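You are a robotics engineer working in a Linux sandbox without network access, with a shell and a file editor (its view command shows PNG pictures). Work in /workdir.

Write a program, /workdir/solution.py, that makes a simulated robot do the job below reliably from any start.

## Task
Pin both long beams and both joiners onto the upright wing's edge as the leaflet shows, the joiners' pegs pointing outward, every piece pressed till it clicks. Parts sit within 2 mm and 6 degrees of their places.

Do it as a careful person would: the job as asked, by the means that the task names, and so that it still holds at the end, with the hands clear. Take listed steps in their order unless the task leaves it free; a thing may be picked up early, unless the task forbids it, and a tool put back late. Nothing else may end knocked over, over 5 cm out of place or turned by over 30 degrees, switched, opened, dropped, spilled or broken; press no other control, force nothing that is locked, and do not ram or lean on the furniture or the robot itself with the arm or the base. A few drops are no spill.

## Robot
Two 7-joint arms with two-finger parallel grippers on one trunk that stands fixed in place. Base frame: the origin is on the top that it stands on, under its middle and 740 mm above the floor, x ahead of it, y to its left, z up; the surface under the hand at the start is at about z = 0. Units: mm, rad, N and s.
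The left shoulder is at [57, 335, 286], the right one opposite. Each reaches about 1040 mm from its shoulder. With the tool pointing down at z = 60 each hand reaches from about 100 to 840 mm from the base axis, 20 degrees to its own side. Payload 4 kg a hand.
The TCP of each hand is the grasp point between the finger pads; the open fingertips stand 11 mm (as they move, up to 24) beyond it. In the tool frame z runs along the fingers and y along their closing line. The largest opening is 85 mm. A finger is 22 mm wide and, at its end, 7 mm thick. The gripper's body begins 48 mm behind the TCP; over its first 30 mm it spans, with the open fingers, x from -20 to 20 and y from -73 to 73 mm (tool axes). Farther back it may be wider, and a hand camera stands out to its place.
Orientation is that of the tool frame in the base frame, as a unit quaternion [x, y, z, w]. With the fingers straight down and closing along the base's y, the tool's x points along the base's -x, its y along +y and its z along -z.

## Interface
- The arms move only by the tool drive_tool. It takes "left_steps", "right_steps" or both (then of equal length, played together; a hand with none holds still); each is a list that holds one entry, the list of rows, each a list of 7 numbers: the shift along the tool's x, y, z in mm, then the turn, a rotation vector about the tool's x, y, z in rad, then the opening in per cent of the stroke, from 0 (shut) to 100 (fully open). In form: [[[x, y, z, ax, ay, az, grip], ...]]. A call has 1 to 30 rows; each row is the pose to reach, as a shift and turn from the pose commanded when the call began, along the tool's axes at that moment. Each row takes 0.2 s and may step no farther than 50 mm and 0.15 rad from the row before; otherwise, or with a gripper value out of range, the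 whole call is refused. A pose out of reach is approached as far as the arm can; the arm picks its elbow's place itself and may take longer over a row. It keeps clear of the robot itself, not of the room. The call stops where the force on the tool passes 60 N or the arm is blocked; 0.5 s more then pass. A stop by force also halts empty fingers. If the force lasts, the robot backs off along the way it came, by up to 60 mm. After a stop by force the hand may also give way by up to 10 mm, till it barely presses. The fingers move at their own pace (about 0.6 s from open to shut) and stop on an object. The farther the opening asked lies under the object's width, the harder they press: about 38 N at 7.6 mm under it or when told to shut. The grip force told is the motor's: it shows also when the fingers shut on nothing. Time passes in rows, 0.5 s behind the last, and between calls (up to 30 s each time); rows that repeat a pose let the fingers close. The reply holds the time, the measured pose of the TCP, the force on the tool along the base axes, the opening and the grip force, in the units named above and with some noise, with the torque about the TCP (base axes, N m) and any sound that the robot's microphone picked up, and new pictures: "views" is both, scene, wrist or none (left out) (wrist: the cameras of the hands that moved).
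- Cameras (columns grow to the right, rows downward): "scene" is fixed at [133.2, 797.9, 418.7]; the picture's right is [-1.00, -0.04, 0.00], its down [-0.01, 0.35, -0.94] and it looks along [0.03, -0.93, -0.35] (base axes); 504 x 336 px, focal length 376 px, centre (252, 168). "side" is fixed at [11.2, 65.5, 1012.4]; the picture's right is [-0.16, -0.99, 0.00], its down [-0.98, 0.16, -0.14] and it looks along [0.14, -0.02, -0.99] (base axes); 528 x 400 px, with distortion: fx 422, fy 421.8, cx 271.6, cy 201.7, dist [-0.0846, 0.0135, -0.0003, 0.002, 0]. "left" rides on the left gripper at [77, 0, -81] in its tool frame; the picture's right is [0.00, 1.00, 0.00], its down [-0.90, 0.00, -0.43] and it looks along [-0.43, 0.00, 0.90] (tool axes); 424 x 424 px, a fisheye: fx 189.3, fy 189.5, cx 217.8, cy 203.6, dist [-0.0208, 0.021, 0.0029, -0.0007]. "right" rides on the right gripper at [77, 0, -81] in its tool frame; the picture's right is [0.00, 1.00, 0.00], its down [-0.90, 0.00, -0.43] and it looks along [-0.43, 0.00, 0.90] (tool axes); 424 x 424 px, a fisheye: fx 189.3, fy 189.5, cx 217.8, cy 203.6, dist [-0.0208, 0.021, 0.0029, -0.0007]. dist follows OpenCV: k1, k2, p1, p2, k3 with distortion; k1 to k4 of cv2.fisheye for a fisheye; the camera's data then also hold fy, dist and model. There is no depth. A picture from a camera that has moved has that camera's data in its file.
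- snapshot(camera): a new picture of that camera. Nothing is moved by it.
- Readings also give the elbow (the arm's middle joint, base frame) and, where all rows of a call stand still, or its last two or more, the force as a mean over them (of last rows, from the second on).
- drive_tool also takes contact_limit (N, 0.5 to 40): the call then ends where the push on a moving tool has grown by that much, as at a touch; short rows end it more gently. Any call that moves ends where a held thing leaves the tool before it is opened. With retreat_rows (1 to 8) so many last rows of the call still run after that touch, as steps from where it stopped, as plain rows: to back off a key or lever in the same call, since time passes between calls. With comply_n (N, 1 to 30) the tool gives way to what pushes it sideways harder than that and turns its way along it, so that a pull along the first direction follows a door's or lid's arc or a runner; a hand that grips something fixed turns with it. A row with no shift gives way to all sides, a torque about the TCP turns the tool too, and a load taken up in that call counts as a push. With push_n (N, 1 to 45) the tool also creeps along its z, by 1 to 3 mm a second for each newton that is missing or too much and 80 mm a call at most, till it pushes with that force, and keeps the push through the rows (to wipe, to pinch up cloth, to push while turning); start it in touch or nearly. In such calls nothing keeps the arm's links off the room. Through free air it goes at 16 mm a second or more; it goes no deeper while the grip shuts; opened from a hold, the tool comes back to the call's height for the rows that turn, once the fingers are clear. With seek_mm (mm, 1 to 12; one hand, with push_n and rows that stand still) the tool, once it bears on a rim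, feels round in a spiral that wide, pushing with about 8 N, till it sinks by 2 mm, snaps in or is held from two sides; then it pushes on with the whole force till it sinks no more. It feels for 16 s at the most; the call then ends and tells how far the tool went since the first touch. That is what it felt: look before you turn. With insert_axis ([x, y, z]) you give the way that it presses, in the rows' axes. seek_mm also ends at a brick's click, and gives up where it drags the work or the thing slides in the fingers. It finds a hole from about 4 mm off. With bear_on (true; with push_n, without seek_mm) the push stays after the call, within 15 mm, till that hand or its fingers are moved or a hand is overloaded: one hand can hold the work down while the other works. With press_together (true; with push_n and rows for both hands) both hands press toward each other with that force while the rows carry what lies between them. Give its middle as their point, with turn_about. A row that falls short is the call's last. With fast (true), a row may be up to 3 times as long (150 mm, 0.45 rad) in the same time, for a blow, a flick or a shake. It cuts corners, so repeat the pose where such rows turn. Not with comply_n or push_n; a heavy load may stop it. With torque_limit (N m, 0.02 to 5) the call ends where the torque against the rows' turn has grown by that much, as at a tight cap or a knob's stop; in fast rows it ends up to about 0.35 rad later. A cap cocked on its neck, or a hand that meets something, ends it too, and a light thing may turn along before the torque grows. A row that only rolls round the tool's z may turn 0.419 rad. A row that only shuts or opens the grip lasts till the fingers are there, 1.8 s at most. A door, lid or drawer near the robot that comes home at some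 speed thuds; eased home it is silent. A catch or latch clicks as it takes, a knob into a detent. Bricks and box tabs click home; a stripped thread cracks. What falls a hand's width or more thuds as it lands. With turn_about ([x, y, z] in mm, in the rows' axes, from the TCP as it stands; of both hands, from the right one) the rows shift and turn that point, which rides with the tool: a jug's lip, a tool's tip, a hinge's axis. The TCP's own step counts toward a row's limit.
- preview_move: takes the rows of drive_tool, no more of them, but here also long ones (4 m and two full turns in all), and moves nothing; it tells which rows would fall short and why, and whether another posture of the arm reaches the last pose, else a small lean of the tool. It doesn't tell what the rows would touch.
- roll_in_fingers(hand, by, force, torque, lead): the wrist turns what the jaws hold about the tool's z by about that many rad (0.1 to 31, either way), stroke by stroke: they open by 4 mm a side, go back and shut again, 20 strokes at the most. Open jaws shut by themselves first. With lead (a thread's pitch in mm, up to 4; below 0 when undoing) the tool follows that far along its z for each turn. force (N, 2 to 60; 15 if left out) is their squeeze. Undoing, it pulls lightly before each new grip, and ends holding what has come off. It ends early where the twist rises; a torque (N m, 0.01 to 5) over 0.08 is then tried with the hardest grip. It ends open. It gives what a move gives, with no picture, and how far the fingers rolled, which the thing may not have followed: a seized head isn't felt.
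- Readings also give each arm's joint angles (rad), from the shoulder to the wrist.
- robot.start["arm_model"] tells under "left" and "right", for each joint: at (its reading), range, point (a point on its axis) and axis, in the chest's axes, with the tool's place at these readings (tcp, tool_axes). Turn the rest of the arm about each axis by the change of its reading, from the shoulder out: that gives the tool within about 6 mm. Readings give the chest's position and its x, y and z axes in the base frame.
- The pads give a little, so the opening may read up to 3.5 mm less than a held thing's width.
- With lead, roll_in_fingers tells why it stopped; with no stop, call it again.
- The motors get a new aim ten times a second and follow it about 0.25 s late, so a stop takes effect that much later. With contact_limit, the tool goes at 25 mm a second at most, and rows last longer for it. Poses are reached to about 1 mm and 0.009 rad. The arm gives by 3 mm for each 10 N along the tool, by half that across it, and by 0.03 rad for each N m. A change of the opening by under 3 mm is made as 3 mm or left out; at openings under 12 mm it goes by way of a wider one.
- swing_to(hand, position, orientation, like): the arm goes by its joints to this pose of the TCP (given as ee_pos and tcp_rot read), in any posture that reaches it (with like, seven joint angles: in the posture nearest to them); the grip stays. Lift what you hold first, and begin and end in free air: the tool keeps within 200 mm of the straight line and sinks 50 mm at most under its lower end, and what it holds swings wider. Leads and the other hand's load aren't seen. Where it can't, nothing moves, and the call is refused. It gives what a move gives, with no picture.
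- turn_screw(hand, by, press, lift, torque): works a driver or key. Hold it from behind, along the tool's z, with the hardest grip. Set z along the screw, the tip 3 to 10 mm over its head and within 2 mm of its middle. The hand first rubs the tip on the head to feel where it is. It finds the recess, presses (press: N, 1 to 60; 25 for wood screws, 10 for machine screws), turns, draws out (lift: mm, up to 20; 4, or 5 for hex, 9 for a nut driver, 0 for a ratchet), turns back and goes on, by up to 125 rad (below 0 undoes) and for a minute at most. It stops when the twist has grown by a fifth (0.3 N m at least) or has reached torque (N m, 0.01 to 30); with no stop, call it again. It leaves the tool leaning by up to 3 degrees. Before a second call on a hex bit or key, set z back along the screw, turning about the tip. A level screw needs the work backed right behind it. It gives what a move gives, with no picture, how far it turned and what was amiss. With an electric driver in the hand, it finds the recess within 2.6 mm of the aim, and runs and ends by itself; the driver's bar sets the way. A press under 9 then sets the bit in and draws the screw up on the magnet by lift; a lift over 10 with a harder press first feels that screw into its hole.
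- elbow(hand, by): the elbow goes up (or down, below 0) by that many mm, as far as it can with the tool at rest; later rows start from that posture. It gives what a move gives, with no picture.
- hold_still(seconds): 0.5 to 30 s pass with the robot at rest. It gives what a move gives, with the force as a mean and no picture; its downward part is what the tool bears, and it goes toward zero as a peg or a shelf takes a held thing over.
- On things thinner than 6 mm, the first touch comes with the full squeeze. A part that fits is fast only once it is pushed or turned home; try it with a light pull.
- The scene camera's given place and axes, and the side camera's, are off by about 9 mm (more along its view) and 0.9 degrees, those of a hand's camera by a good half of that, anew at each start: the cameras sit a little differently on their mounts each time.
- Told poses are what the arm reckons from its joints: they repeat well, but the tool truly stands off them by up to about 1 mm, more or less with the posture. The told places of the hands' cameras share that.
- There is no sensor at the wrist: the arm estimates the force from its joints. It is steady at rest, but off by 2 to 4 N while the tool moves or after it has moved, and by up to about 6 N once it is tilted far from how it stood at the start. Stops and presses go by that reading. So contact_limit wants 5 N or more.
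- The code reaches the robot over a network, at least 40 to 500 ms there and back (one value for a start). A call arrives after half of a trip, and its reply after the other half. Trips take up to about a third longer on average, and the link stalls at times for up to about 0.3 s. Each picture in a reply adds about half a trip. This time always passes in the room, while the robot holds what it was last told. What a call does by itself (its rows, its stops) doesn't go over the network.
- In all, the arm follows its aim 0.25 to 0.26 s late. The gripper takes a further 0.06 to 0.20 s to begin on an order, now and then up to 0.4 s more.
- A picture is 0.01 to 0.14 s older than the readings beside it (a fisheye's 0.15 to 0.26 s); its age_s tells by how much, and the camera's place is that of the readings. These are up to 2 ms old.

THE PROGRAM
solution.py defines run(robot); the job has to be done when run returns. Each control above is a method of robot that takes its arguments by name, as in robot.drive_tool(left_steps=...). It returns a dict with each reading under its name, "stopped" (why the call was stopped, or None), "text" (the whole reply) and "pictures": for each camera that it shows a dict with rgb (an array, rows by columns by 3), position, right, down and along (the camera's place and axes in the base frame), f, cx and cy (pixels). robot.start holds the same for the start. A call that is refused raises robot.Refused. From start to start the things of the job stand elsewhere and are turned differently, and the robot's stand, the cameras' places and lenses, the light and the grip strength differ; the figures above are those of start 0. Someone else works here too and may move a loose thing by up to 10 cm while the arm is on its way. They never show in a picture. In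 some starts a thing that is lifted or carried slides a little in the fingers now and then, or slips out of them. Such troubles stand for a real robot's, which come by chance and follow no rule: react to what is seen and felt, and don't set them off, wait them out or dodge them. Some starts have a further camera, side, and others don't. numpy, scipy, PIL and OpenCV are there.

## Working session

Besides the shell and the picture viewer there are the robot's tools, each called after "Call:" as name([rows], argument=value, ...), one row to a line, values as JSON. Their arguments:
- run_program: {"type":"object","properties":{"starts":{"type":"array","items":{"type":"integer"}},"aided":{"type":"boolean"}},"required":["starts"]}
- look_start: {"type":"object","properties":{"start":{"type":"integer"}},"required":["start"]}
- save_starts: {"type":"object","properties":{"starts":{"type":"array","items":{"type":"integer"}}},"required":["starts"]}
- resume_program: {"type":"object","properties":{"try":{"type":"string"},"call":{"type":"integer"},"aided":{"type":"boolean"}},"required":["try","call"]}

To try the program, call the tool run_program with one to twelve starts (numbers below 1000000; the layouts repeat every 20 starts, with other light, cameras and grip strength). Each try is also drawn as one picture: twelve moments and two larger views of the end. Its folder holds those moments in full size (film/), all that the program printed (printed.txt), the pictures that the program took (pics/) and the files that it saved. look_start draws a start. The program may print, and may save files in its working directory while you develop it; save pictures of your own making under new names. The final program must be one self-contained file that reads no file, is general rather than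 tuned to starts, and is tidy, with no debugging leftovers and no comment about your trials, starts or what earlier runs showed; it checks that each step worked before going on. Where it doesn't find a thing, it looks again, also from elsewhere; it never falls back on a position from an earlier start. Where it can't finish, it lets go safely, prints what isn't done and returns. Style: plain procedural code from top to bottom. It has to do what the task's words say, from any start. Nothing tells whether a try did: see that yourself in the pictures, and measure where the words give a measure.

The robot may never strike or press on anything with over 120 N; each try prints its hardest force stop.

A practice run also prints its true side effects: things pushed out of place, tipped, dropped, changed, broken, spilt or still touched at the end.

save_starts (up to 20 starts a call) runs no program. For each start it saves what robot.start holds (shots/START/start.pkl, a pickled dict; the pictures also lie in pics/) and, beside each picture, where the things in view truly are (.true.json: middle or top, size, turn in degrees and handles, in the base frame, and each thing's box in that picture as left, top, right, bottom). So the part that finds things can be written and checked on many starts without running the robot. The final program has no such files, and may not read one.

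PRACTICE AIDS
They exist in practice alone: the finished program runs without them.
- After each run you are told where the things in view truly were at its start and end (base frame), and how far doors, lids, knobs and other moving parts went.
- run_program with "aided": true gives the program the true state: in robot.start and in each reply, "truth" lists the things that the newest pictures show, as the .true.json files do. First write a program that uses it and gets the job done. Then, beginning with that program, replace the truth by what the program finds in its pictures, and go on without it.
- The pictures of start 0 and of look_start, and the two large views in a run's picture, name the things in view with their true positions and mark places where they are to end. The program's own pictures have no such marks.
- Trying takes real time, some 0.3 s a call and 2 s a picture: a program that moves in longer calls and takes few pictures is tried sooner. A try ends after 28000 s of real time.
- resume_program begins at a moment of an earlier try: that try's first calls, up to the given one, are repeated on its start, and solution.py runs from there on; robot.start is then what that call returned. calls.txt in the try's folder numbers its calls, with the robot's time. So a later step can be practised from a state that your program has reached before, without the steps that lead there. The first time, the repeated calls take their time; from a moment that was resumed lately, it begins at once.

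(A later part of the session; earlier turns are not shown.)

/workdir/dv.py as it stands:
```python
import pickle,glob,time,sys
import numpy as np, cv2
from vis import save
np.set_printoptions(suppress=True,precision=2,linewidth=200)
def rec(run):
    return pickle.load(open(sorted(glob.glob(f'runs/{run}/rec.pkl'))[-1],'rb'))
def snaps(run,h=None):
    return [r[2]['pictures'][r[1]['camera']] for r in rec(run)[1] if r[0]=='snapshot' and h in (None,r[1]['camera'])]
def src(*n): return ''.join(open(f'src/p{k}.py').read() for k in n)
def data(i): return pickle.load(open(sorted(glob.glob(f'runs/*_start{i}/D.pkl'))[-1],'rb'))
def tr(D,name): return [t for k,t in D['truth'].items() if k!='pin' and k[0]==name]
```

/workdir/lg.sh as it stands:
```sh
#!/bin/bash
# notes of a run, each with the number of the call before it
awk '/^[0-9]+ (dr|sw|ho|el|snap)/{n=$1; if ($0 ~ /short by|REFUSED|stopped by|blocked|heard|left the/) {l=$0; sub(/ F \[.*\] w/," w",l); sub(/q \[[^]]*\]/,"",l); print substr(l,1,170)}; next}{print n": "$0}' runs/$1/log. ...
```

Call:
run_program(starts=[18,114,107,115,119,101,103,118], aided=true)

```text
start 18: the program ran to its end; ended at 2113 s after 1126 calls; force stops 0; side effects: none; picture: runs/040_start18/film.png
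truly, at the start (base frame, mm): long pin middle [179.0, 97.0, 8.0], turned 48.0 degrees; long pin middle [190.0, 210.0, 8.0], turned -57.0 degrees; short pin middle [185.0, 136.0, 8.0], turned -64.0 degrees; short pin middle [243.0, 59.0, 3.0], turned -91.0 degrees; long beam middle [227.0, -360.0, 16.0], turned -90.0 degrees; long beam middle [267.0, -360.0, 16.0], turned -90.0 degrees; joiner middle [190.0, -326.0, 16.0], turned -90.0 degrees; joiner middle [190.0, -396.0, 16.0], turned -90.0 degrees; wing leaflet middle [474.0, -177.0, 133.0], turned -77.0 degrees; beam tray middle [230.0, -360.0, 7.0], turned -90.0 degrees; upright wing middle [200.0, -110.0, 58.0], turned -90.0 degrees; slotted holder middle [200.0, -110.0, 19.0], turned -90.0 degrees
truly, at the end (base frame, mm): long pin middle [200.0, -175.0, 106.0], turned 138.0 degrees; short pin middle [200.0, -62.0, 110.0], turned -134.0 degrees; short pin middle [200.0, -150.0, 110.0], turned 72.0 degrees; long beam middle [200.0, -118.0, 114.0], turned -90.0 degrees; long beam middle [200.0, -94.0, 106.0], turned -90.0 degrees; joiner middle [200.0, -34.0, 114.0], turned 90.0 degrees; beam tray middle [230.0, -360.0, 7.0], turned -90.0 degrees
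All ten pieces have clicked home.

start 114: the program ran to its end; ended at 1467 s after 852 calls; force stops 0; side effects: none; picture: runs/040_start114/film.png
truly, at the start (base frame, mm): long pin middle [347.0, 101.0, 3.0], turned 107.0 degrees; long pin middle [264.0, 235.0, 8.0], turned -119.0 degrees; short pin middle [291.0, 289.0, 3.0], turned 21.0 degrees; short pin middle [272.0, 185.0, 8.0], turned -36.0 degrees; long beam middle [277.0, -310.0, 16.0], turned -90.0 degrees; long beam middle [317.0, -310.0, 16.0], turned -90.0 degrees; joiner middle [240.0, -276.0, 16.0], turned -90.0 degrees; joiner middle [240.0, -346.0, 16.0], turned -90.0 degrees; wing leaflet middle [519.0, -61.0, 133.0], turned -88.0 degrees; pin tray middle [270.0, 180.0, 10.0], turned -90.0 degrees; upright wing middle [250.0, -60.0, 58.0], turned -90.0 degrees; slotted holder middle [250.0, -60.0, 19.0], turned -90.0 degrees; beam tray middle [280.0, -310.0, 7.0], turned -90.0 degrees
truly, at the end (base frame, mm): long pin middle [250.0, 12.0, 105.0], turned 101.0 degrees; long pin middle [250.0, -124.0, 105.0], turned 48.0 degrees; short pin middle [250.0, -76.0, 101.0], turned 139.0 degrees; short pin middle [250.0, -36.0, 102.0], turned 75.0 degrees; long beam middle [250.0, -44.0, 106.0], turned -90.0 degrees; long beam middle [250.0, -68.0, 114.0], turned -90.0 degrees; joiner middle [250.0, 17.0, 114.0], turned 89.0 degrees; beam tray middle [280.0, -310.0, 7.0], turned -90.0 degrees
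All ten pieces have clicked home.

start 107: the program ran to its end; ended at 5930 s after 3587 calls; force stops 0; side effects: none; picture: runs/040_start107/film.png
truly, at the start (base frame, mm): long pin middle [265.0, 322.0, 8.0], turned -25.0 degrees; long pin middle [260.0, 276.0, 8.0], turned 108.0 degrees; short pin middle [152.0, 361.0, 3.0], turned -68.0 degrees; long beam middle [227.0, -210.0, 16.0], turned -90.0 degrees; long beam middle [267.0, -210.0, 16.0], turned -90.0 degrees; joiner middle [190.0, -176.0, 16.0], turned -90.0 degrees; joiner middle [190.0, -246.0, 16.0], turned -90.0 degrees; wing leaflet middle [516.0, 39.0, 133.0], turned -85.0 degrees; upright wing middle [200.0, 40.0, 58.0], turned -90.0 degrees; slotted holder middle [200.0, 40.0, 19.0], turned -90.0 degrees; beam tray middle [230.0, -210.0, 7.0], turned -90.0 degrees
truly, at the end (base frame, mm): long pin middle [199.0, 116.0, 106.0], turned -20.0 degrees; long beam middle [198.0, 36.0, 114.0], turned -91.0 degrees; long beam middle [199.0, 60.0, 106.0], turned -91.0 degrees; joiner middle [197.0, -25.0, 106.0], turned -90.0 degrees
Stopped, since no joiner is to be found. Not done: the left joiner.

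start 115: the program ran to its end; ended at 1849 s after 893 calls; force stops 0; side effects: none; picture: runs/040_start115/film.png
truly, at the start (base frame, mm): long pin middle [253.0, 227.0, 8.0], turned -3.0 degrees; long pin middle [221.0, 306.0, 8.0], turned 1.0 degrees; long beam middle [276.0, -210.0, 16.0], turned -90.0 degrees; long beam middle [316.0, -210.0, 16.0], turned -90.0 degrees; joiner middle [240.0, -176.0, 16.0], turned -90.0 degrees; joiner middle [240.0, -246.0, 16.0], turned -90.0 degrees; pin tray middle [269.0, 277.0, 10.0], turned -95.0 degrees; wing leaflet middle [538.0, -50.0, 133.0], turned -93.0 degrees; upright wing middle [250.0, 40.0, 58.0], turned -90.0 degrees; slotted holder middle [250.0, 40.0, 19.0], turned -90.0 degrees; beam tray middle [280.0, -210.0, 7.0], turned -90.0 degrees
truly, at the end (base frame, mm): long pin middle [250.0, -24.0, 106.0], turned -57.0 degrees; long pin middle [250.0, 112.0, 106.0], turned 48.0 degrees; long beam middle [250.0, 32.0, 114.0], turned -90.0 degrees; long beam middle [250.0, 56.0, 106.0], turned -90.0 degrees; joiner middle [250.0, 116.0, 114.0], turned 89.0 degrees; joiner middle [250.0, -29.0, 106.0], turned -91.0 degrees
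All ten pieces have clicked home.

start 119: the program ran to its end; ended at 3807 s after 2432 calls; force stops 0; side effects: none; picture: runs/040_start119/film.png
truly, at the start (base frame, mm): long pin middle [275.0, 122.0, 8.0], turned -66.0 degrees; long pin middle [344.0, 125.0, 3.0], turned 69.0 degrees; short pin middle [226.0, 123.0, 8.0], turned -79.0 degrees; short pin middle [204.0, 252.0, 3.0], turned 155.0 degrees; long beam middle [277.0, -310.0, 16.0], turned -90.0 degrees; long beam middle [317.0, -310.0, 16.0], turned -90.0 degrees; wing leaflet middle [542.0, -35.0, 133.0], turned -79.0 degrees; upright wing middle [250.0, -60.0, 58.0], turned -90.0 degrees; beam tray middle [280.0, -310.0, 7.0], turned -90.0 degrees; pin tray middle [270.0, 180.0, 10.0], turned -90.0 degrees; slotted holder middle [250.0, -60.0, 19.0], turned -90.0 degrees
truly, at the end (base frame, mm): long pin middle [456.0, -141.0, 3.0], turned 24.0 degrees; long beam middle [277.0, -310.0, 16.0], turned -90.0 degrees; long beam middle [317.0, -310.0, 16.0], turned -90.0 degrees; joiner middle [240.0, -346.0, 16.0], turned -90.0 degrees; beam tray middle [280.0, -310.0, 7.0], turned -90.0 degrees
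Stopped, since no long pin is to be found. Not done: the right long pin, the short pin left of the notch, the short pin right of the notch, the lower beam, the right joiner, the left short pin in the lower beam, the right short pin in the lower beam, the upper beam, the left joiner.

start 101: the program ran to its end; ended at 1666 s after 938 calls; force stops 0; side effects: none; picture: runs/040_start101/film.png
truly, at the start (base frame, mm): long pin middle [210.0, 135.0, 3.0], turned -106.0 degrees; long pin middle [266.0, 277.0, 8.0], turned 49.0 degrees; short pin middle [288.0, 270.0, 3.0], turned -108.0 degrees; short pin middle [238.0, 324.0, 3.0], turned 176.0 degrees; long beam middle [226.0, -271.0, 16.0], turned -97.0 degrees; long beam middle [265.0, -275.0, 16.0], turned -97.0 degrees; joiner middle [193.0, -233.0, 16.0], turned -96.0 degrees; joiner middle [185.0, -303.0, 16.0], turned -96.0 degrees; wing leaflet middle [490.0, 31.0, 133.0], turned -73.0 degrees; upright wing middle [200.0, -10.0, 58.0], turned -90.0 degrees; slotted holder middle [200.0, -10.0, 19.0], turned -90.0 degrees; beam tray middle [229.0, -271.0, 7.0], turned -96.0 degrees; pin tray middle [220.0, 230.0, 10.0], turned -90.0 degrees
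truly, at the end (base frame, mm): long pin middle [200.0, -74.0, 106.0], turned 142.0 degrees; long pin middle [200.0, 62.0, 106.0], turned -79.0 degrees; short pin middle [200.0, -26.0, 102.0], turned -94.0 degrees; short pin middle [200.0, 38.0, 110.0], turned 48.0 degrees; long beam middle [200.0, 6.0, 106.0], turned -90.0 degrees; long beam middle [200.0, -18.0, 114.0], turned -90.0 degrees; joiner middle [200.0, 66.0, 114.0], turned 88.0 degrees
All ten pieces have clicked home.

start 103: the program ran to its end; ended at 1952 s after 1005 calls; force stops 0; side effects: none; picture: runs/040_start103/film.png
truly, at the start (base frame, mm): long pin middle [248.0, 108.0, 8.0], turned -67.0 degrees; long pin middle [223.0, 205.0, 8.0], turned -21.0 degrees; short pin middle [206.0, 228.0, 3.0], turned 143.0 degrees; short pin middle [273.0, 121.0, 8.0], turned -18.0 degrees; short pin middle [223.0, 108.0, 8.0], turned 68.0 degrees; short pin middle [317.0, 149.0, 8.0], turned -92.0 degrees; long beam middle [275.0, -307.0, 16.0], turned -93.0 degrees; long beam middle [315.0, -309.0, 16.0], turned -93.0 degrees; joiner middle [240.0, -271.0, 16.0], turned -93.0 degrees; joiner middle [237.0, -341.0, 16.0], turned -93.0 degrees; beam tray middle [279.0, -307.0, 7.0], turned -93.0 degrees; wing leaflet middle [534.0, 0.0, 133.0], turned -73.0 degrees; upright wing middle [250.0, -60.0, 58.0], turned -90.0 degrees; slotted holder middle [250.0, -60.0, 19.0], turned -90.0 degrees; pin tray middle [270.0, 180.0, 10.0], turned -90.0 degrees
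truly, at the end (base frame, mm): long pin middle [250.0, -124.0, 106.0], turned 173.0 degrees; long pin middle [250.0, 12.0, 106.0], turned 58.0 degrees; long beam middle [250.0, -68.0, 114.0], turned -90.0 degrees; long beam middle [250.0, -44.0, 106.0], turned -90.0 degrees; joiner middle [250.0, 16.0, 114.0], turned 90.0 degrees; beam tray middle [279.0, -307.0, 7.0], turned -93.0 degrees
All ten pieces have clicked home.

start 118: the program ran to its end; ended at 2374 s after 1415 calls; force stops 0; side effects: wing long0 on the floor; picture: runs/040_start118/film.png
truly, at the start (base frame, mm): long pin middle [179.0, 97.0, 8.0], turned 48.0 degrees; long pin middle [190.0, 210.0, 8.0], turned -57.0 degrees; short pin middle [230.0, 93.0, 8.0], turned -90.0 degrees; short pin middle [185.0, 136.0, 8.0], turned -64.0 degrees; short pin middle [243.0, 59.0, 3.0], turned -91.0 degrees; long beam middle [226.0, -360.0, 16.0], turned -90.0 degrees; long beam middle [266.0, -360.0, 16.0], turned -90.0 degrees; joiner middle [190.0, -326.0, 16.0], turned -90.0 degrees; joiner middle [190.0, -396.0, 16.0], turned -90.0 degrees; wing leaflet middle [474.0, -177.0, 133.0], turned -77.0 degrees; beam tray middle [230.0, -360.0, 7.0], turned -90.0 degrees
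truly, at the end (base frame, mm): long beam middle [226.0, -360.0, 16.0], turned -90.0 degrees; long beam middle [266.0, -360.0, 16.0], turned -90.0 degrees; joiner middle [190.0, -326.0, 16.0], turned -90.0 degrees; joiner middle [190.0, -396.0, 16.0], turned -90.0 degrees; beam tray middle [230.0, -360.0, 7.0], turned -90.0 degrees
Stopped, since no long pin is to be found. Not done: the right long pin, the short pin left of the notch, the short pin right of the notch, the lower beam, the right joiner, the left short pin in the lower beam, the right short pin in the lower beam, the upper beam, the left joiner.
```

```bash
cd /workdir; ./lg.sh 040_start107 | grep -n -E "CK|TROUBLE|heard|left the|held|laid" | cut -c1-200 | tail -60
```

```text
35:205: laid [315. 135. 1.]
46:247: held l long pin [ 0.6 0.3 25.1] 0 54
47:250: held l long pin [ 0.3 0.2 25.3] 0 54
49:258: held l long pin [-0.6 -0.2 25.7] 93 2
50:261: held l long pin [-0.1 -0.3 25.4] 93 3
53:277 drL 492 2 [200.1,-24.1,131.2] w 4.8 q heard: snap
55:280: CK ===== the short pin left of the notch 280
61:313: laid [315. 135. 1.]
69:348: held l short pin [-0.2 -0. 26.6] 34 124
70:351: held l short pin [ 0.2 -0.6 26.5] 35 124
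72:358: held l short pin [-0.3 0.4 26.5] 125 177
73:361: held l short pin [-0.2 0.4 26.5] 125 177
76:375 drL 671 2 [199.7,64.3,129.6] w 4.8 q heard: snap
78:378: CK ===== the short pin right of the notch 378
87:423: held l short pin [-0.6 -0.4 27.4] 178 57
88:426: held l short pin [-0.5 -0.4 26.9] 178 57
90:433: held l short pin [-0.9 -0.5 27.4] -89 4
91:436: held l short pin [-1.3 -0. 27.7] -90 3
94:450 drL 806 2 [201,22.8,129] w 4.8 q heard: snap
96:453: CK ===== the lower beam 453
106:493 drL 868 2 [200.3,79.8,127.6] w 7 q heard: snap
108:496: CK ===== the right joiner 496
122:541 drL 932 2 [199.5,-23.7,128] w 7.8 q heard: snap
124:544: CK ===== the left short pin in the lower beam 544
130:577: laid [315. 135. 1.]
138:616: held l short pin [-1.3 -0.7 27. ] -6 54
139:619: held l short pin [-0.6 -0.2 26.7] -6 54
141:627: held l short pin [-0.5 0.1 26.6] 79 3
142:630: held l short pin [-0.8 0.4 27.1] 79 3
147:646 drL 1118 2 [199.8,86.5,137.6] w 4.8 q heard: snap
149:649: CK ===== the right short pin in the lower beam 649
163:802: TROUBLE no short pin is to be found
191:1092: TROUBLE no short pin is to be found
229:1452: TROUBLE no short pin is to be found
264:1779: TROUBLE no short pin is to be found
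302:2098: TROUBLE no short pin is to be found
345:2472: TROUBLE no short pin is to be found
356:2515: laid [315. 135. 1.]
364:2551: held l short pin [-1.3 0.3 28.1] -47 130
365:2554: held l short pin [-1.3 0.9 28. ] -47 130
367:2562: held l short pin [-1.7 -0.1 27.8] 23 177
368:2565: held l short pin [-0.9 0.6 28. ] 23 178
371:2576 drL 4192 2 [200,-1.5,137.2] w 4.8 q heard: snap
373:2579: CK ===== the upper beam 2579
383:2619 drL 4251 2 [201.2,31.8,135.7] w 7 q heard: snap
385:2622: CK ===== the left joiner 2622
397:2652: laid [315. 15. 1.]
398:2652: TROUBLE the joiner does not come to lie where and as it can be taken
491:2763: laid [315. 15. 1.]
492:2763: TROUBLE the joiner does not come to lie where and as it can be taken
602:2877: TROUBLE no joiner is to be found
645:2936: laid [315. 15. 1.]
646:2936: TROUBLE the joiner does not come to lie where and as it can be taken
700:3009: laid [315. 15. 1.]
701:3009: TROUBLE the joiner does not come to lie where and as it can be taken
805:3118: TROUBLE no joiner is to be found
912:3235: TROUBLE no joiner is to be found
1019:3351: TROUBLE no joiner is to be found
1126:3466: TROUBLE no joiner is to be found
1233:3581: TROUBLE no joiner is to be found
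```

```bash
cd /workdir && ./lg.sh 040_start118 | grep -E "CK|TROUBLE|heard|left the|held|laid|pin (long|short)|in hand" | cut -c1-200 | head -60; echo; ./lg.sh 040_start119 | grep -E "CK|TROUBLE|heard|left the|held|laid|pin (long|short)|in hand" | cut -c1-200 | head -70
```

```text
67: CK ===== the left long pin 67
79: pin long [189.2 210. 7.8] [0.81 0.58 0.08] 0.98 [([190,210,8],-57,93)]
94: laid [360. 210. 1.]
103: pin long [353.6 211.4 2.5] [-0.99 0.12 -0.05] 0.98 [([354,211,3],-98,93)]
157: held l long pin [-1.3 -0.2 25.4] -169 52
160: held l long pin [-1.6 -0.4 25.1] -169 52
160: in hand [0.7 0.2] 0.81 [12.6 1.2] 0 0.96 4.8
168: held l long pin [-2. 0.3 25.4] -78 1
171: held l long pin [-2.2 0.2 25.5] -78 1
186 drL 357 2 [200.3,-39.9,130.9] w 4.8 q heard: snap
189: CK ===== the right long pin 189
205: pin long [176.6 102.3 7.3] [-0.67 0.74 -0.06] 0.98 [([177,103,8],-162,93)]
225: pin long [182. 112. 8.] [-0.83 0.56 -0.05] 0.97 [([182,112,8],58,93)]
245: pin long [184.1 120.6 7.7] [-0.78 0.62 -0.08] 0.97 [([184,121,8],52,93)]
265: pin long [185.1 126.2 7.2] [-0.79 0.62 -0.03] 0.96 [([185,127,8],53,93)]
282: pin long [184.4 126.3 8.8] [-0.79 0.61 -0.06] 0.96 [([185,127,8],53,93)]
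301: pin long [185. 126.3 7.2] [-0.79 0.61 -0.06] 0.97 [([185,127,8],53,93)]
321: pin long [187.6 134.2 8.3] [-0.61 0.79 -0.1 ] 0.96 [([188,135,8],38,93)]
339: pin long [187.3 134.4 8.2] [-0.61 0.79 -0.07] 0.96 [([188,135,8],38,93)]
357: pin long [187.3 134.5 8.2] [-0.61 0.79 -0.08] 0.97 [([188,135,8],38,93)]
376: pin long [187.9 134.5 7.9] [-0.6 0.79 -0.09] 0.97 [([188,135,8],38,93)]
396: pin long [188.9 142.7 8. ] [-0.54 0.84 -0.08] 0.96 [([189,143,8],34,93)]
404 drR 721 6 [186.6,142.3,61.6] w 0 q heard: thud
416: pin long [188.9 142.7 5. ] [0. 0. 1.] 0 []
461: TROUBLE no long pin is to be found
565: TROUBLE no long pin is to be found
671: TROUBLE no long pin is to be found
776: TROUBLE no long pin is to be found
881: TROUBLE no long pin is to be found
987: TROUBLE no long pin is to be found
1093: TROUBLE no long pin is to be found
1198: TROUBLE no long pin is to be found
1303: TROUBLE no long pin is to be found
1409: TROUBLE no long pin is to be found

67: CK ===== the left long pin 67
80: pin long [343.6 125.2 2.4] [-0.98 0.17 0.04] 0.97 [([344,125,3],69,93)]
113: laid [150. 165. 1.]
122: pin long [147. 165.8 2.2] [-0.98 0.17 0.08] 0.97 [([147,165,3],69,93)]
165: held l long pin [-0.3 -0.1 25.6] -93 53
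168: held l long pin [-0.9 0.3 25.9] -93 52
168: in hand [0.7 0.3] 0.84 [13.3 0.5] 0 0.97 4.8
176: held l long pin [-1.5 0. 25.5] -38 1
179: held l long pin [-1.6 0.7 25.7] -23 1
195 drL 364 2 [250.6,11.2,131.8] w 4.8 q heard: snap
198: CK ===== the right long pin 198
218: pin long [275.2 122.4 8.4] [0.81 0.57 0.08] 0.98 [([275,122,8],-66,93)]
234: laid [150. 165. 1.]
243: pin long [151.3 167.3 2.8] [0.88 0.46 0.13] 0.98 [([151,167,3],121,93)]
266 swR 491 0 [354.7,-71.4,316.4] w 0 heard: thud|stopped (right hand): the held thing left the tool; the commanded pose is now the measured one
266: TROUBLE a part has slipped from the fingers
299: pin long [ 455.8 -140.7 2.7] [-0.33 0.94 0.08] 0.98 [([456,-141,3],24,93)]
315: pin long [ 455.8 -140.6 2.9] [-0.33 0.94 0.08] 0.97 [([456,-141,3],24,93)]
329: pin long [238.5 14.5 15.8] [-0.96 -0.21 0.17] 0.94 []
342: pin long [236.3 5.7 22.9] [-0.7 0.68 -0.23] 0.69 []
362: pin long [ 233. -119.6 5. ] [0. 0. 1.] 0 []
413: pin long [237.6 14.5 17.7] [ 0.96 0.26 -0.02] 0.97 []
428: pin long [236.3 17.9 22.1] [0.77 0.61 0.2 ] 0.79 []
449: pin long [ 455.8 -140.6 2.3] [-0.32 0.94 0.14] 0.98 [([456,-141,3],24,93)]
461: pin long [ 455.8 -140.7 3. ] [-0.33 0.93 0.15] 0.97 [([456,-141,3],24,93)]
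477: pin long [ 237.9 -125.9 19. ] [-0.84 0.16 -0.52] 0.82 []
493: pin long [ 237.9 -125.9 5. ] [0. 0. 1.] 0 []
500: TROUBLE no long pin is to be found
540: pin long [ 455.7 -140.5 2.5] [-0.33 0.94 0.05] 0.97 [([456,-141,3],24,93)]
556: pin long [ 455.9 -140.6 2.7] [-0.33 0.94 0.06] 0.97 [([456,-141,3],24,93)]
570: pin long [230.2 12.3 33.6] [ 0.21 -0.01 0.98] 0.84 []
592: pin long [236.9 10.5 5. ] [0. 0. 1.] 0 []
613: pin long [ 232.9 -119.9 5. ] [0. 0. 1.] 0 []
664: pin long [236.3 18.3 12.8] [ 0.75 0.6 -0.27] 0.97 []
679: pin long [230.6 11.4 31.2] [ 0.22 -0.05 0.97] 0.84 []
705: pin long [236.8 17.2 20.5] [0.79 0.57 0.23] 0.9 []
725: pin long [ 455.7 -140.7 1.6] [-0.32 0.94 0.14] 0.98 [([456,-141,3],24,93)]
737: pin long [ 456. -140.7 3.1] [-0.32 0.94 0.14] 0.98 [([456,-141,3],24,93)]
753: pin long [ 234. -119.7 5. ] [0. 0. 1.] 0 []
760: TROUBLE no long pin is to be found
800: pin long [ 456. -140.7 2.4] [-0.33 0.94 0.1 ] 0.97 [([456,-141,3],24,93)]
816: pin long [ 455.9 -140.6 2.9] [-0.33 0.94 0.04] 0.98 [([456,-141,3],24,93)]
830: pin long [237.3 17.3 18.1] [-0.86 -0.5 0.04] 0.87 []
842: pin long [237.3 17.3 5. ] [0. 0. 1.] 0 []
862: pin long [ 233.2 -119.9 5. ] [0. 0. 1.] 0 []
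915: pin long [238.4 14.6 15.6] [0.96 0.28 0.1 ] 0.98 []
930: pin long [234.7 3.9 17.1] [-0.57 0.81 0.13] 0.92 []
951: pin long [ 455.9 -140.7 2.4] [-0.32 0.94 0.14] 0.98 [([456,-141,3],24,93)]
963: pin long [ 455.9 -140.8 2.9] [-0.32 0.94 0.09] 0.97 [([456,-141,3],24,93)]
979: pin long [ 238.4 -122.6 18.7] [-0.99 -0.15 -0.04] 0.9 []
995: pin long [ 227.4 -120.5 7.7] [-0.03 -0.21 0.98] 0.67 []
1002: TROUBLE no long pin is to be found
1042: pin long [ 455.9 -140.7 2.4] [-0.33 0.94 0.06] 0.98 [([456,-141,3],24,93)]
1058: pin long [ 455.8 -140.9 2.6] [-0.33 0.94 0.03] 0.98 [([456,-141,3],24,93)]
1072: pin long [234.1 13.6 5. ] [0. 0. 1.] 0 []
1092: pin long [ 233.5 -119.4 5. ] [0. 0. 1.] 0 []
1143: pin long [229. 12. 29.7] [ 0.08 -0. 1. ] 0.96 []
1169: pin long [229.8 10.9 30.3] [-0.14 0.08 -0.99] 0.92 []
1195: pin long [236.8 11. 5. ] [0. 0. 1.] 0 []
1215: pin long [ 455.9 -140.7 2.8] [-0.32 0.93 0.17] 0.98 [([456,-141,3],24,93)]
1227: pin long [ 455.7 -140.8 2.8] [-0.32 0.94 0.12] 0.98 [([456,-141,3],24,93)]
1243: pin long [ 234.2 -119.6 5. ] [0. 0. 1.] 0 []
1250: TROUBLE no long pin is to be found
1292: pin long [ 455.9 -140.7 2.2] [-0.33 0.94 0.06] 0.98 [([456,-141,3],24,93)]
1308: pin long [ 455.9 -140.8 2.4] [-0.33 0.95 0.01] 0.97 [([456,-141,3],24,93)]
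1322: pin long [235.6 14.2 5. ] [0. 0. 1.] 0 []
1342: pin long [ 234.1 -118.8 5. ] [0. 0. 1.] 0 []
1393: pin long [231.7 18.9 22.2] [0.11 0.63 0.77] 0.9 []
1408: pin long [231.7 18.9 5. ] [0. 0. 1.] 0 []
1419: pin long [234.6 20.5 9.8] [ 0.38 0.81 -0.44] 0.96 []
```

```bash
cd /workdir && ./lg.sh 040_start118 | awk -F'[: ]' '$1>=189 && $1<=420' | cut -c1-160; grep -E "^(39[7-9]|40[0-5]) " runs/040_start118/log.txt | cut -c1-200
```

```text
189: CK ===== the right long pin 189
196: tray (array([229.43836141,162.97890048,19. ]),(-97.1)) 0.88567233
205: pin long [176.6 102.3 7.3] [-0.67 0.74 -0.06] 0.98 [([177,103,8],-162,93)]
205: grip risk 0.00 side 68 pitch -20 open 0 [173. 93.5 33.5]
207: sweep 0.68 [173. 93.5 33.5] [3.8 9.3 0. ]
210: touch True [ 0.2 1. -1.1]
216: tray (array([229.23836141,162.77890048,19. ]),(-96.89999999999999)) 0.8885783
225: pin long [182. 112. 8.] [-0.83 0.56 -0.05] 0.97 [([182,112,8],58,93)]
225: grip risk 0.00 side 98 pitch -20 open 0 [180.6 100.3 32. ]
227: sweep 0.95 [180.6 100.3 32. ] [-1.4 9.9 0. ]
230: touch True [-0.2 -0.3 -0.7]
236: tray (array([229.53836141,162.97890048,19. ]),(-96.89999999999999)) 0.8783112
245: pin long [184.1 120.6 7.7] [-0.78 0.62 -0.08] 0.97 [([184,121,8],52,93)]
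245: grip risk 0.00 side 98 pitch 0 open 0 [180.7 102. 29.7]
247: sweep 1.88 [180.7 102. 29.7] [-1.4 9.9 0. ]
250: touch True [-0.1 -0.1 -0.9]
256: tray (array([230.03836141,163.27890048,19. ]),(-96.69999999999999)) 0.87596464
265: pin long [185.1 126.2 7.2] [-0.79 0.62 -0.03] 0.96 [([185,127,8],53,93)]
265: grip risk 1.21 side -7 pitch 0 open 23 [185.1 126.2 29.7]
269: touch True [ 0.3 -0. 13.4]
270: width 22.9
273: tray (array([229.23836141,163.07890048,19. ]),(-96.69999999999999)) 0.89481467
282: pin long [184.4 126.3 8.8] [-0.79 0.61 -0.06] 0.96 [([185,127,8],53,93)]
282: grip risk 2.27 side 173 pitch 0 open 23 [184.4 126.3 29.7]
288: touch True [-0.2 1.4 4.8]
289: width 22.9
292: tray (array([229.73836141,163.37890048,19. ]),(-96.89999999999999)) 0.91188145
301: pin long [185. 126.3 7.2] [-0.79 0.61 -0.06] 0.97 [([185,127,8],53,93)]
301: grip risk 0.00 side 83 pitch 0 open 0 [179.9 108.8 29.7]
303: sweep 2.94 [179.9 108.8 29.7] [1.2 9.9 0. ]
306: touch True [-0.2 0.1 -0.9]
312: tray (array([229.93836141,163.17890048,19. ]),(-96.89999999999999)) 0.8949558
321: pin long [187.6 134.2 8.3] [-0.61 0.79 -0.1 ] 0.96 [([188,135,8],38,93)]
321: grip risk 1.21 side -7 pitch 0 open 27 [185.8 135.5 29.7]
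326: touch True [0.6 0.9 4.5]
327: width 26.6
330: tray (array([229.43836141,163.17890048,19. ]),(-96.69999999999999)) 0.90533304
339: pin long [187.3 134.4 8.2] [-0.61 0.79 -0.07] 0.96 [([188,135,8],38,93)]
339: grip risk 2.18 side -7 pitch 0 open 27 [185.4 135.6 29.7]
344: touch True [0.1 0.7 4.9]
345: width 26.6
348: tray (array([229.43836141,163.37890048,19. ]),(-96.69999999999999)) 0.9033156
357: pin long [187.3 134.5 8.2] [-0.61 0.79 -0.08] 0.97 [([188,135,8],38,93)]
357: grip risk 3.22 side 173 pitch 0 open 27 [185.5 135.8 29.7]
363: touch True [0.4 1.8 4.3]
364: width 26.6
367: tray (array([229.93836141,163.57890048,19. ]),(-96.69999999999999)) 0.9101994
376: pin long [187.9 134.5 7.9] [-0.6 0.79 -0.09] 0.97 [([188,135,8],38,93)]
376: grip risk 0.00 side 83 pitch 0 open 0 [179.8 117.5 29.7]
378: sweep 4.32 [179.8 117.5 29.7] [1.2 9.9 0. ]
381: touch True [-0.4 0.1 -0.7]
387: tray (array([230.13836141,163.07890048,19. ]),(-96.69999999999999)) 0.90722835
396: pin long [188.9 142.7 8. ] [-0.54 0.84 -0.08] 0.96 [([189,143,8],34,93)]
396: grip risk 0.83 side -7 pitch 0 open 28 [186.9 142.9 29.7]
401: touch True [ 0. 0.5 -0.9]
404 drR 721 6 [186.6,142.3,61.6] w 0 q heard: thud
404: width 0
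407: tray (array([231.63836141,169.27890048,19. ]),(-96.69999999999999)) 0.91649497
416: pin long [188.9 142.7 5. ] [0. 0. 1.] 0 []
397 drR 711 11 [187.5, 143.3, 57.6] F [0.4, 1.0, -0.6] w 28.1 q [1.4, 0.7, 0.1, 1.7, -0.1, 0.7, -1.3]  
398 drR 712 2 [186.8, 142.8, 45.8] F [-0.3, 0.5, -0.8] w 28.1 q   
399 hoR 713 0 [186.8, 142.7, 45.6] F [0.0, 0.6, -0.7] w 28.1 q [1.4, 0.7, 0.1, 1.7, -0.1, 0.7, -1.3]  
400 drR 715 3 [186.9, 143.2, 33.5] F [-0.3, 1.0, 0.1] w 28.1 q  {'contact_limit': 6} 
401 drR 716 6 [186.9, 143.4, 28.8] F [0.6, 0.8, 0.4] w 28.1 q  {'contact_limit': 6} stopped in row 6 (right hand): the force on the tool changed by as much as was asked; the commanded pose now lies on
402 drR 718 2 [186.8, 142.5, 28.8] F [0.3, 1.0, -1.5] w 28.1 q   
403 drR 719 4 [187.0, 142.4, 28.9] F [0.6, 1.6, -0.8] w 0.0 q   
404 drR 721 6 [186.6, 142.3, 61.6] F [-0.4, 0.4, -1.0] w 0.0 q   heard: thud
405 drR 722 3 [150.5, 172.2, 80.7] F [0.1, -0.4, -1.9] w 11.8 q   
```

```bash
cd /workdir && ./lg.sh 040_start119 | awk -F'[: ]' '$1>=260 && $1<=325' | cut -c1-160; echo; ./lg.sh 040_start107 | awk -F'[: ]' '$1>=649 && $1<=1100' | cut -c1-160 | head -50; echo ...; ./lg.sh 040_start107 | awk -F'[: ]' '$1>=2470 && $1<=2520' | cut -c1-160;  ./lg.sh 040_start107 | awk -F'[: ]' '$1>=2622 && $1<=2655' | cut -c1-160; cat tmp/v.py tmp/z.py
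```

```text
260: touch True [ 0.4 0.1 -0.4]
263: width 6.4
263: reseat -0.13 [ 0.8 1.1 -1.1 1.6 1. 1.1 1.5] [ 0.8 0.9 0. 1.9 -1.6 0.9 2. ] True
266 swR 491 0 [354.7,-71.4,316.4] w 0 heard: thud|stopped (right hand): the held thing left the tool; the commanded pose is now the measured one
266: TROUBLE a part has slipped from the fingers
269: tray (array([270.18840818,180.17470557,19. ]),(-90)) 0.8870762
299: pin long [ 455.8 -140.7 2.7] [-0.33 0.94 0.08] 0.98 [([456,-141,3],24,93)]
304: tray (array([269.98840818,179.87470557,19. ]),(-89.8)) 0.91264457
315: pin long [ 455.8 -140.6 2.9] [-0.33 0.94 0.08] 0.97 [([456,-141,3],24,93)]

649: CK ===== the right short pin in the lower beam 649
656: tray (array([219.98752816,280.75430755,19. ]),(-89.99999999999999)) 0.8884616
663: pin short [152.1 361.5 3. ] [ 0.85 0.52 -0.05] 0.89 [([152,361,3],-66,96)]
666: tray (array([219.98752816,280.25430755,19. ]),(-89.99999999999999)) 0.92049813
672: pin short [152.1 361.1 4.1] [0.87 0.47 0.16] 0.92 [([152,361,3],-66,96)]
686: pin short [169.4 144.6 -65.2] [ 0.17 -0.03 -0.99] 0.23 []
700: pin short [238.1 148.9 -39.1] [ 0.01 0.2 -0.98] 0.68 []
711: pin short [192.7 125. 5. ] [0. 0. 1.] 0 []
735: pin short [ 222.6 -182.2 -12.4] [0.43 0.06 0.9 ] 0.62 []
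744: pin short [ 190.9 -175.7 4.4] [-0.32 0.56 -0.76] 0.71 []
759: pin short [233.2 -62.9 5. ] [0. 0. 1.] 0 []
772: pin short [ 157.6 -131.4 5. ] [0. 0. 1.] 0 []
786: pin short [ 192.7 -172.2 5.3] [-0.22 -0.01 0.97] 0.39 []
795: pin short [ 156.9 -124.6 -16.6] [0.05 0.04 1. ] 0.17 []
802: TROUBLE no short pin is to be found
805: tray (array([220.48752816,280.75430755,19. ]),(-89.99999999999999)) 0.9051712
812: pin short [152.3 361.3 3.4] [ 0.85 0.53 -0.04] 0.89 [([152,361,3],-66,96)]
815: tray (array([219.98752816,280.45430755,19. ]),(-89.99999999999999)) 0.92479116
821: pin short [152.4 361.2 4.4] [0.86 0.48 0.16] 0.93 [([152,361,3],-66,96)]
835: pin short [176.5 152.6 10.7] [0.1 0.12 0.99] 0.51 []
849: pin short [218.9 155.7 34.4] [ 0.18 -0.07 -0.98] 0.52 []
860: pin short [202.7 115.9 52.4] [ 0.04 0.99 -0.13] 0.61 []
884: pin short [ 230.7 -180.2 1.8] [-0.24 -0.06 -0.97] 0.68 []
890: pin short [ 191.4 -247.3 5. ] [0. 0. 1.] 0 []
907: pin short [233.8 -57.9 5. ] [0. 0. 1.] 0 []
918: pin short [ 188.9 -181.5 11.4] [-0.08 0.08 0.99] 0.53 []
931: pin short [165.7 -69.7 5. ] [0. 0. 1.] 0 []
931: reseat 0.02 [-1.1 -0.7 -2.1 2.1 -0.9 0.8 -1.2] [-0. -0. 0. 2.5 0. 0.7 0. ] False
947: pin short [ 191.8 -178.7 9.3] [-0.17 0.08 -0.98] 0.78 []
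956: pin short [ 159.1 -138.6 -10.4] [-0.26 0.43 0.87] 0.22 []
956: reseat 0.02 [ 0.5 0.4 -0.3 2.4 0.4 0.4 2.2] [-0.1 -0. 0. 2.5 0. 0.7 -1.4] False
970: tray (array([219.98752816,280.75430755,19. ]),(-90.19999999999999)) 0.89182776
983: pin short [199.1 123.6 40. ] [ 0.05 0.98 -0.2 ] 0.73 []
995: pin short [242.9 152.5 -34.4] [-0.43 0.2 0.88] 0.82 []
1004: reseat -0.02 [ 0.1 -0. -0.6 2.4 -0. 0.7 2. ] [-0.7 -0. 0. 2.5 -0. 0.7 1.4] False
1011: reseat 0.01 [ 0. -0.1 0.8 2.5 0.1 0.7 1.3] [ 0.5 0.1 0. 2.3 -0. 0.7 0. ] False
1037: pin short [ 224.9 -172.1 -14.4] [ 0.36 0.36 -0.86] 0.8 []
1046: pin short [ 229.7 -178.8 8.3] [-0.3 0.09 0.95] 0.44 []
1060: pin short [231.5 -65.4 5. ] [0. 0. 1.] 0 []
1072: pin short [ 188.6 -246.8 24.3] [-0.39 0.02 0.92] 0.7 []
1083: pin short [ 157.2 -266.6 5. ] [0. 0. 1.] 0 []
1092: pin short [ 145.4 -305.3 -46.5] [0.18 0.11 0.98] 0.75 []
1092: TROUBLE no short pin is to be found
1099: tray (array([219.98752816,280.55430755,19. ]),(-89.89999999999999)) 0.8904958
...
2472: TROUBLE no short pin is to be found
2474 drL 4006 7 [301.8,-274.5,325.3] w 11.8 left hand out of reach,approached as far as the arm can: row 6 (row 6: joint 4,6 at its end (1 is at the shoulder); 
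2475 drL 4008 2 [301.2,-273.2,328.8] w 11.8 q left hand out of reach,approached as far as the arm can: row 1 (row 1: joint 4,6 at its end (1 is at the shoulder)
2476 drL 4009 2 [301.1,-272.6,332.1] w 11.8 q left hand out of reach,approached as far as the arm can: row 1 (row 1: joint 4,6 at its end (1 is at the shoulder)
2483: tray (array([220.18752816,280.45430755,19. ]),(-89.89999999999999)) 0.8945591
2490: pin short [152.4 361.4 3.8] [0.86 0.5 0.04] 0.9 [([152,361,3],-66,96)]
2493: tray (array([219.88752816,280.25430755,19. ]),(-90.1)) 0.92197055
2499: pin short [152.4 361.1 5.4] [0.87 0.47 0.16] 0.92 [([152,361,3],-66,96)]
2499: grip risk 1.29 side 139 pitch 40 open 20 [155.6 356.9 26.1]
2505: touch True [0.2 1. 0. ]
2508: width 4.8
2515: laid [315. 135. 1.]
2622: CK ===== the left joiner 2622
2628: edge [-0.2 0.2 0. ] [199.9 44.6 118. ] -90 0.76 0.74 0.74
2631: fits True [0.75,0.74,0.75]
2631: rough [ 193.6 -177. 8. ] -250 -0.01
2638: fits True [0.71,0.72,0.71]
2638: fits True [0.73]
2638: joiner [ 190.9 -169.5 12.5] -428.8 -0.03 True 1.24 [(J[192,-174,8],-67,90)]
2638: fits False [0.87,0.95,0.93]
2638: fits False [0.95]
2638: joiner [ 191. -169.8 12.5] -428.6 0.13 False 1.23 [(J[192,-174,8],-67,90)]
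2638: grip risk 0.00 side 21 pitch 0 open 23 [ 199.6 -171. 30.3]
2645: width 15.9
2652: laid [315. 15. 1.]
2652: TROUBLE the joiner does not come to lie where and as it can be taken
import sys; sys.path.insert(0,'.')
from dv import *
run=sys.argv[1]; ns=[int(a) for a in sys.argv[2:]]
r=rec(run)[1]
ims=[]
for n in ns:
    while r[n-1][0]!='snapshot': n-=1
    im=r[n-1][2]['pictures'][r[n-1][1]['camera']]['rgb']
    im=cv2.resize(im,None,fx=1.5,fy=1.5,interpolation=cv2.INTER_CUBIC); cv2.putText(im,str(n),(5,20),0,0.7,(255,255,0),2); ims.append(im)
while len(ims)%2 and len(ims)>1: ims.append(ims[0]*0)
im=np.vstack([np.hstack(ims[i:i+2]) for i in range(0,len(ims),2)])
cv2.imwrite('tmp/a.png',im[...,::-1])
import sys; sys.path.insert(0,'.')
from dv import *
# zoomed top views: run x y z half n1 n2 ...
exec(src(0,1,2,3,4))
run=sys.argv[1]; x,y,z,h=map(float,sys.argv[2:6]); r=rec(run)[1]; ims=[]
for n in map(int,sys.argv[6:]):
    while r[n-1][0]!='snapshot': n-=1
    v=view_of(r[n-1][2]['pictures'][r[n-1][1]['camera']],np.zeros(6))
    a=np.linspace(h,-h,400); P=np.stack(np.broadcast_arrays(x+a[:,None],y+a[None],z),-1)
    im=resample(v,P); cv2.putText(im,str(n),(5,20),0,0.7,(255,0,0),2); ims.append(im)
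save('tmp/a.png',ims,3)
```

```bash
cd /workdir && python tmp/z.py 040_start118 185 125 8 45 202 262 279 336 393 413
```

```text
(no output)
```

View /workdir/tmp/a.png

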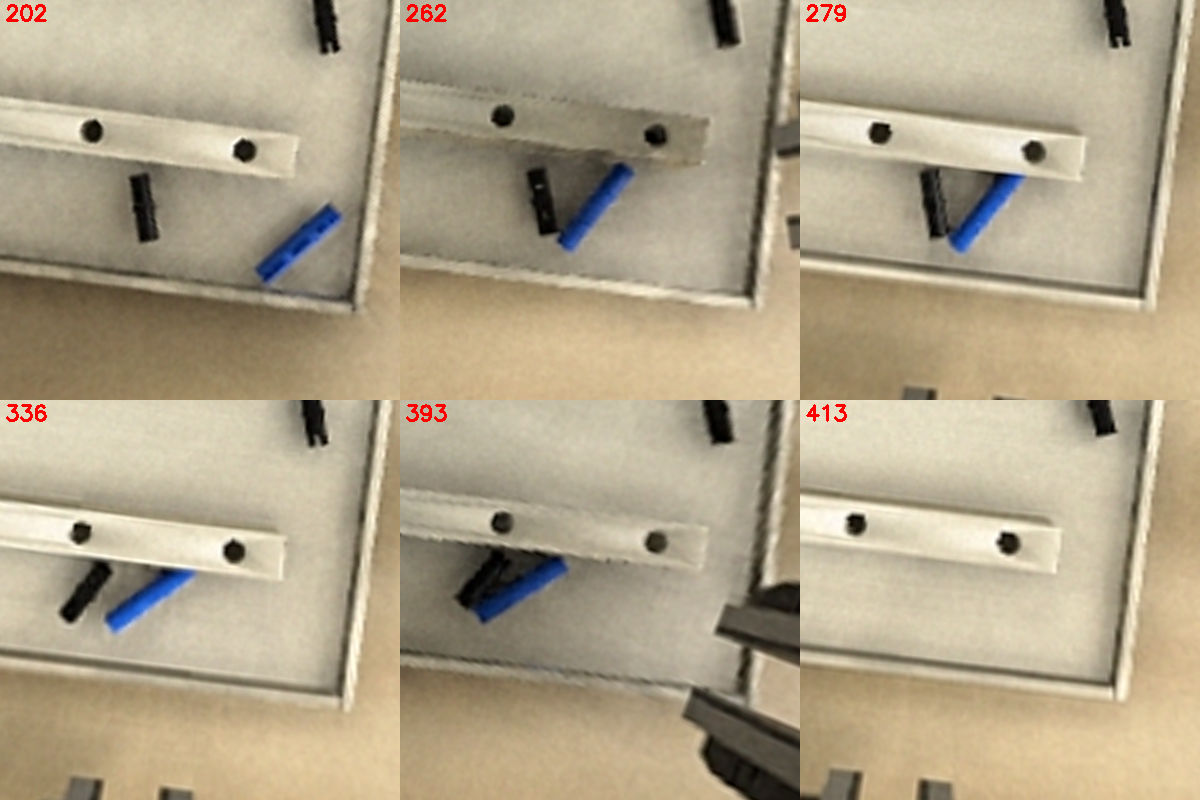

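```bash
cd /workdir && python tmp/v.py 040_start119 296 299 312 315 && cp tmp/a.png tmp/b.png && python tmp/v.py 040_start107 660 663 947 2635
```

```text
(no output)
```

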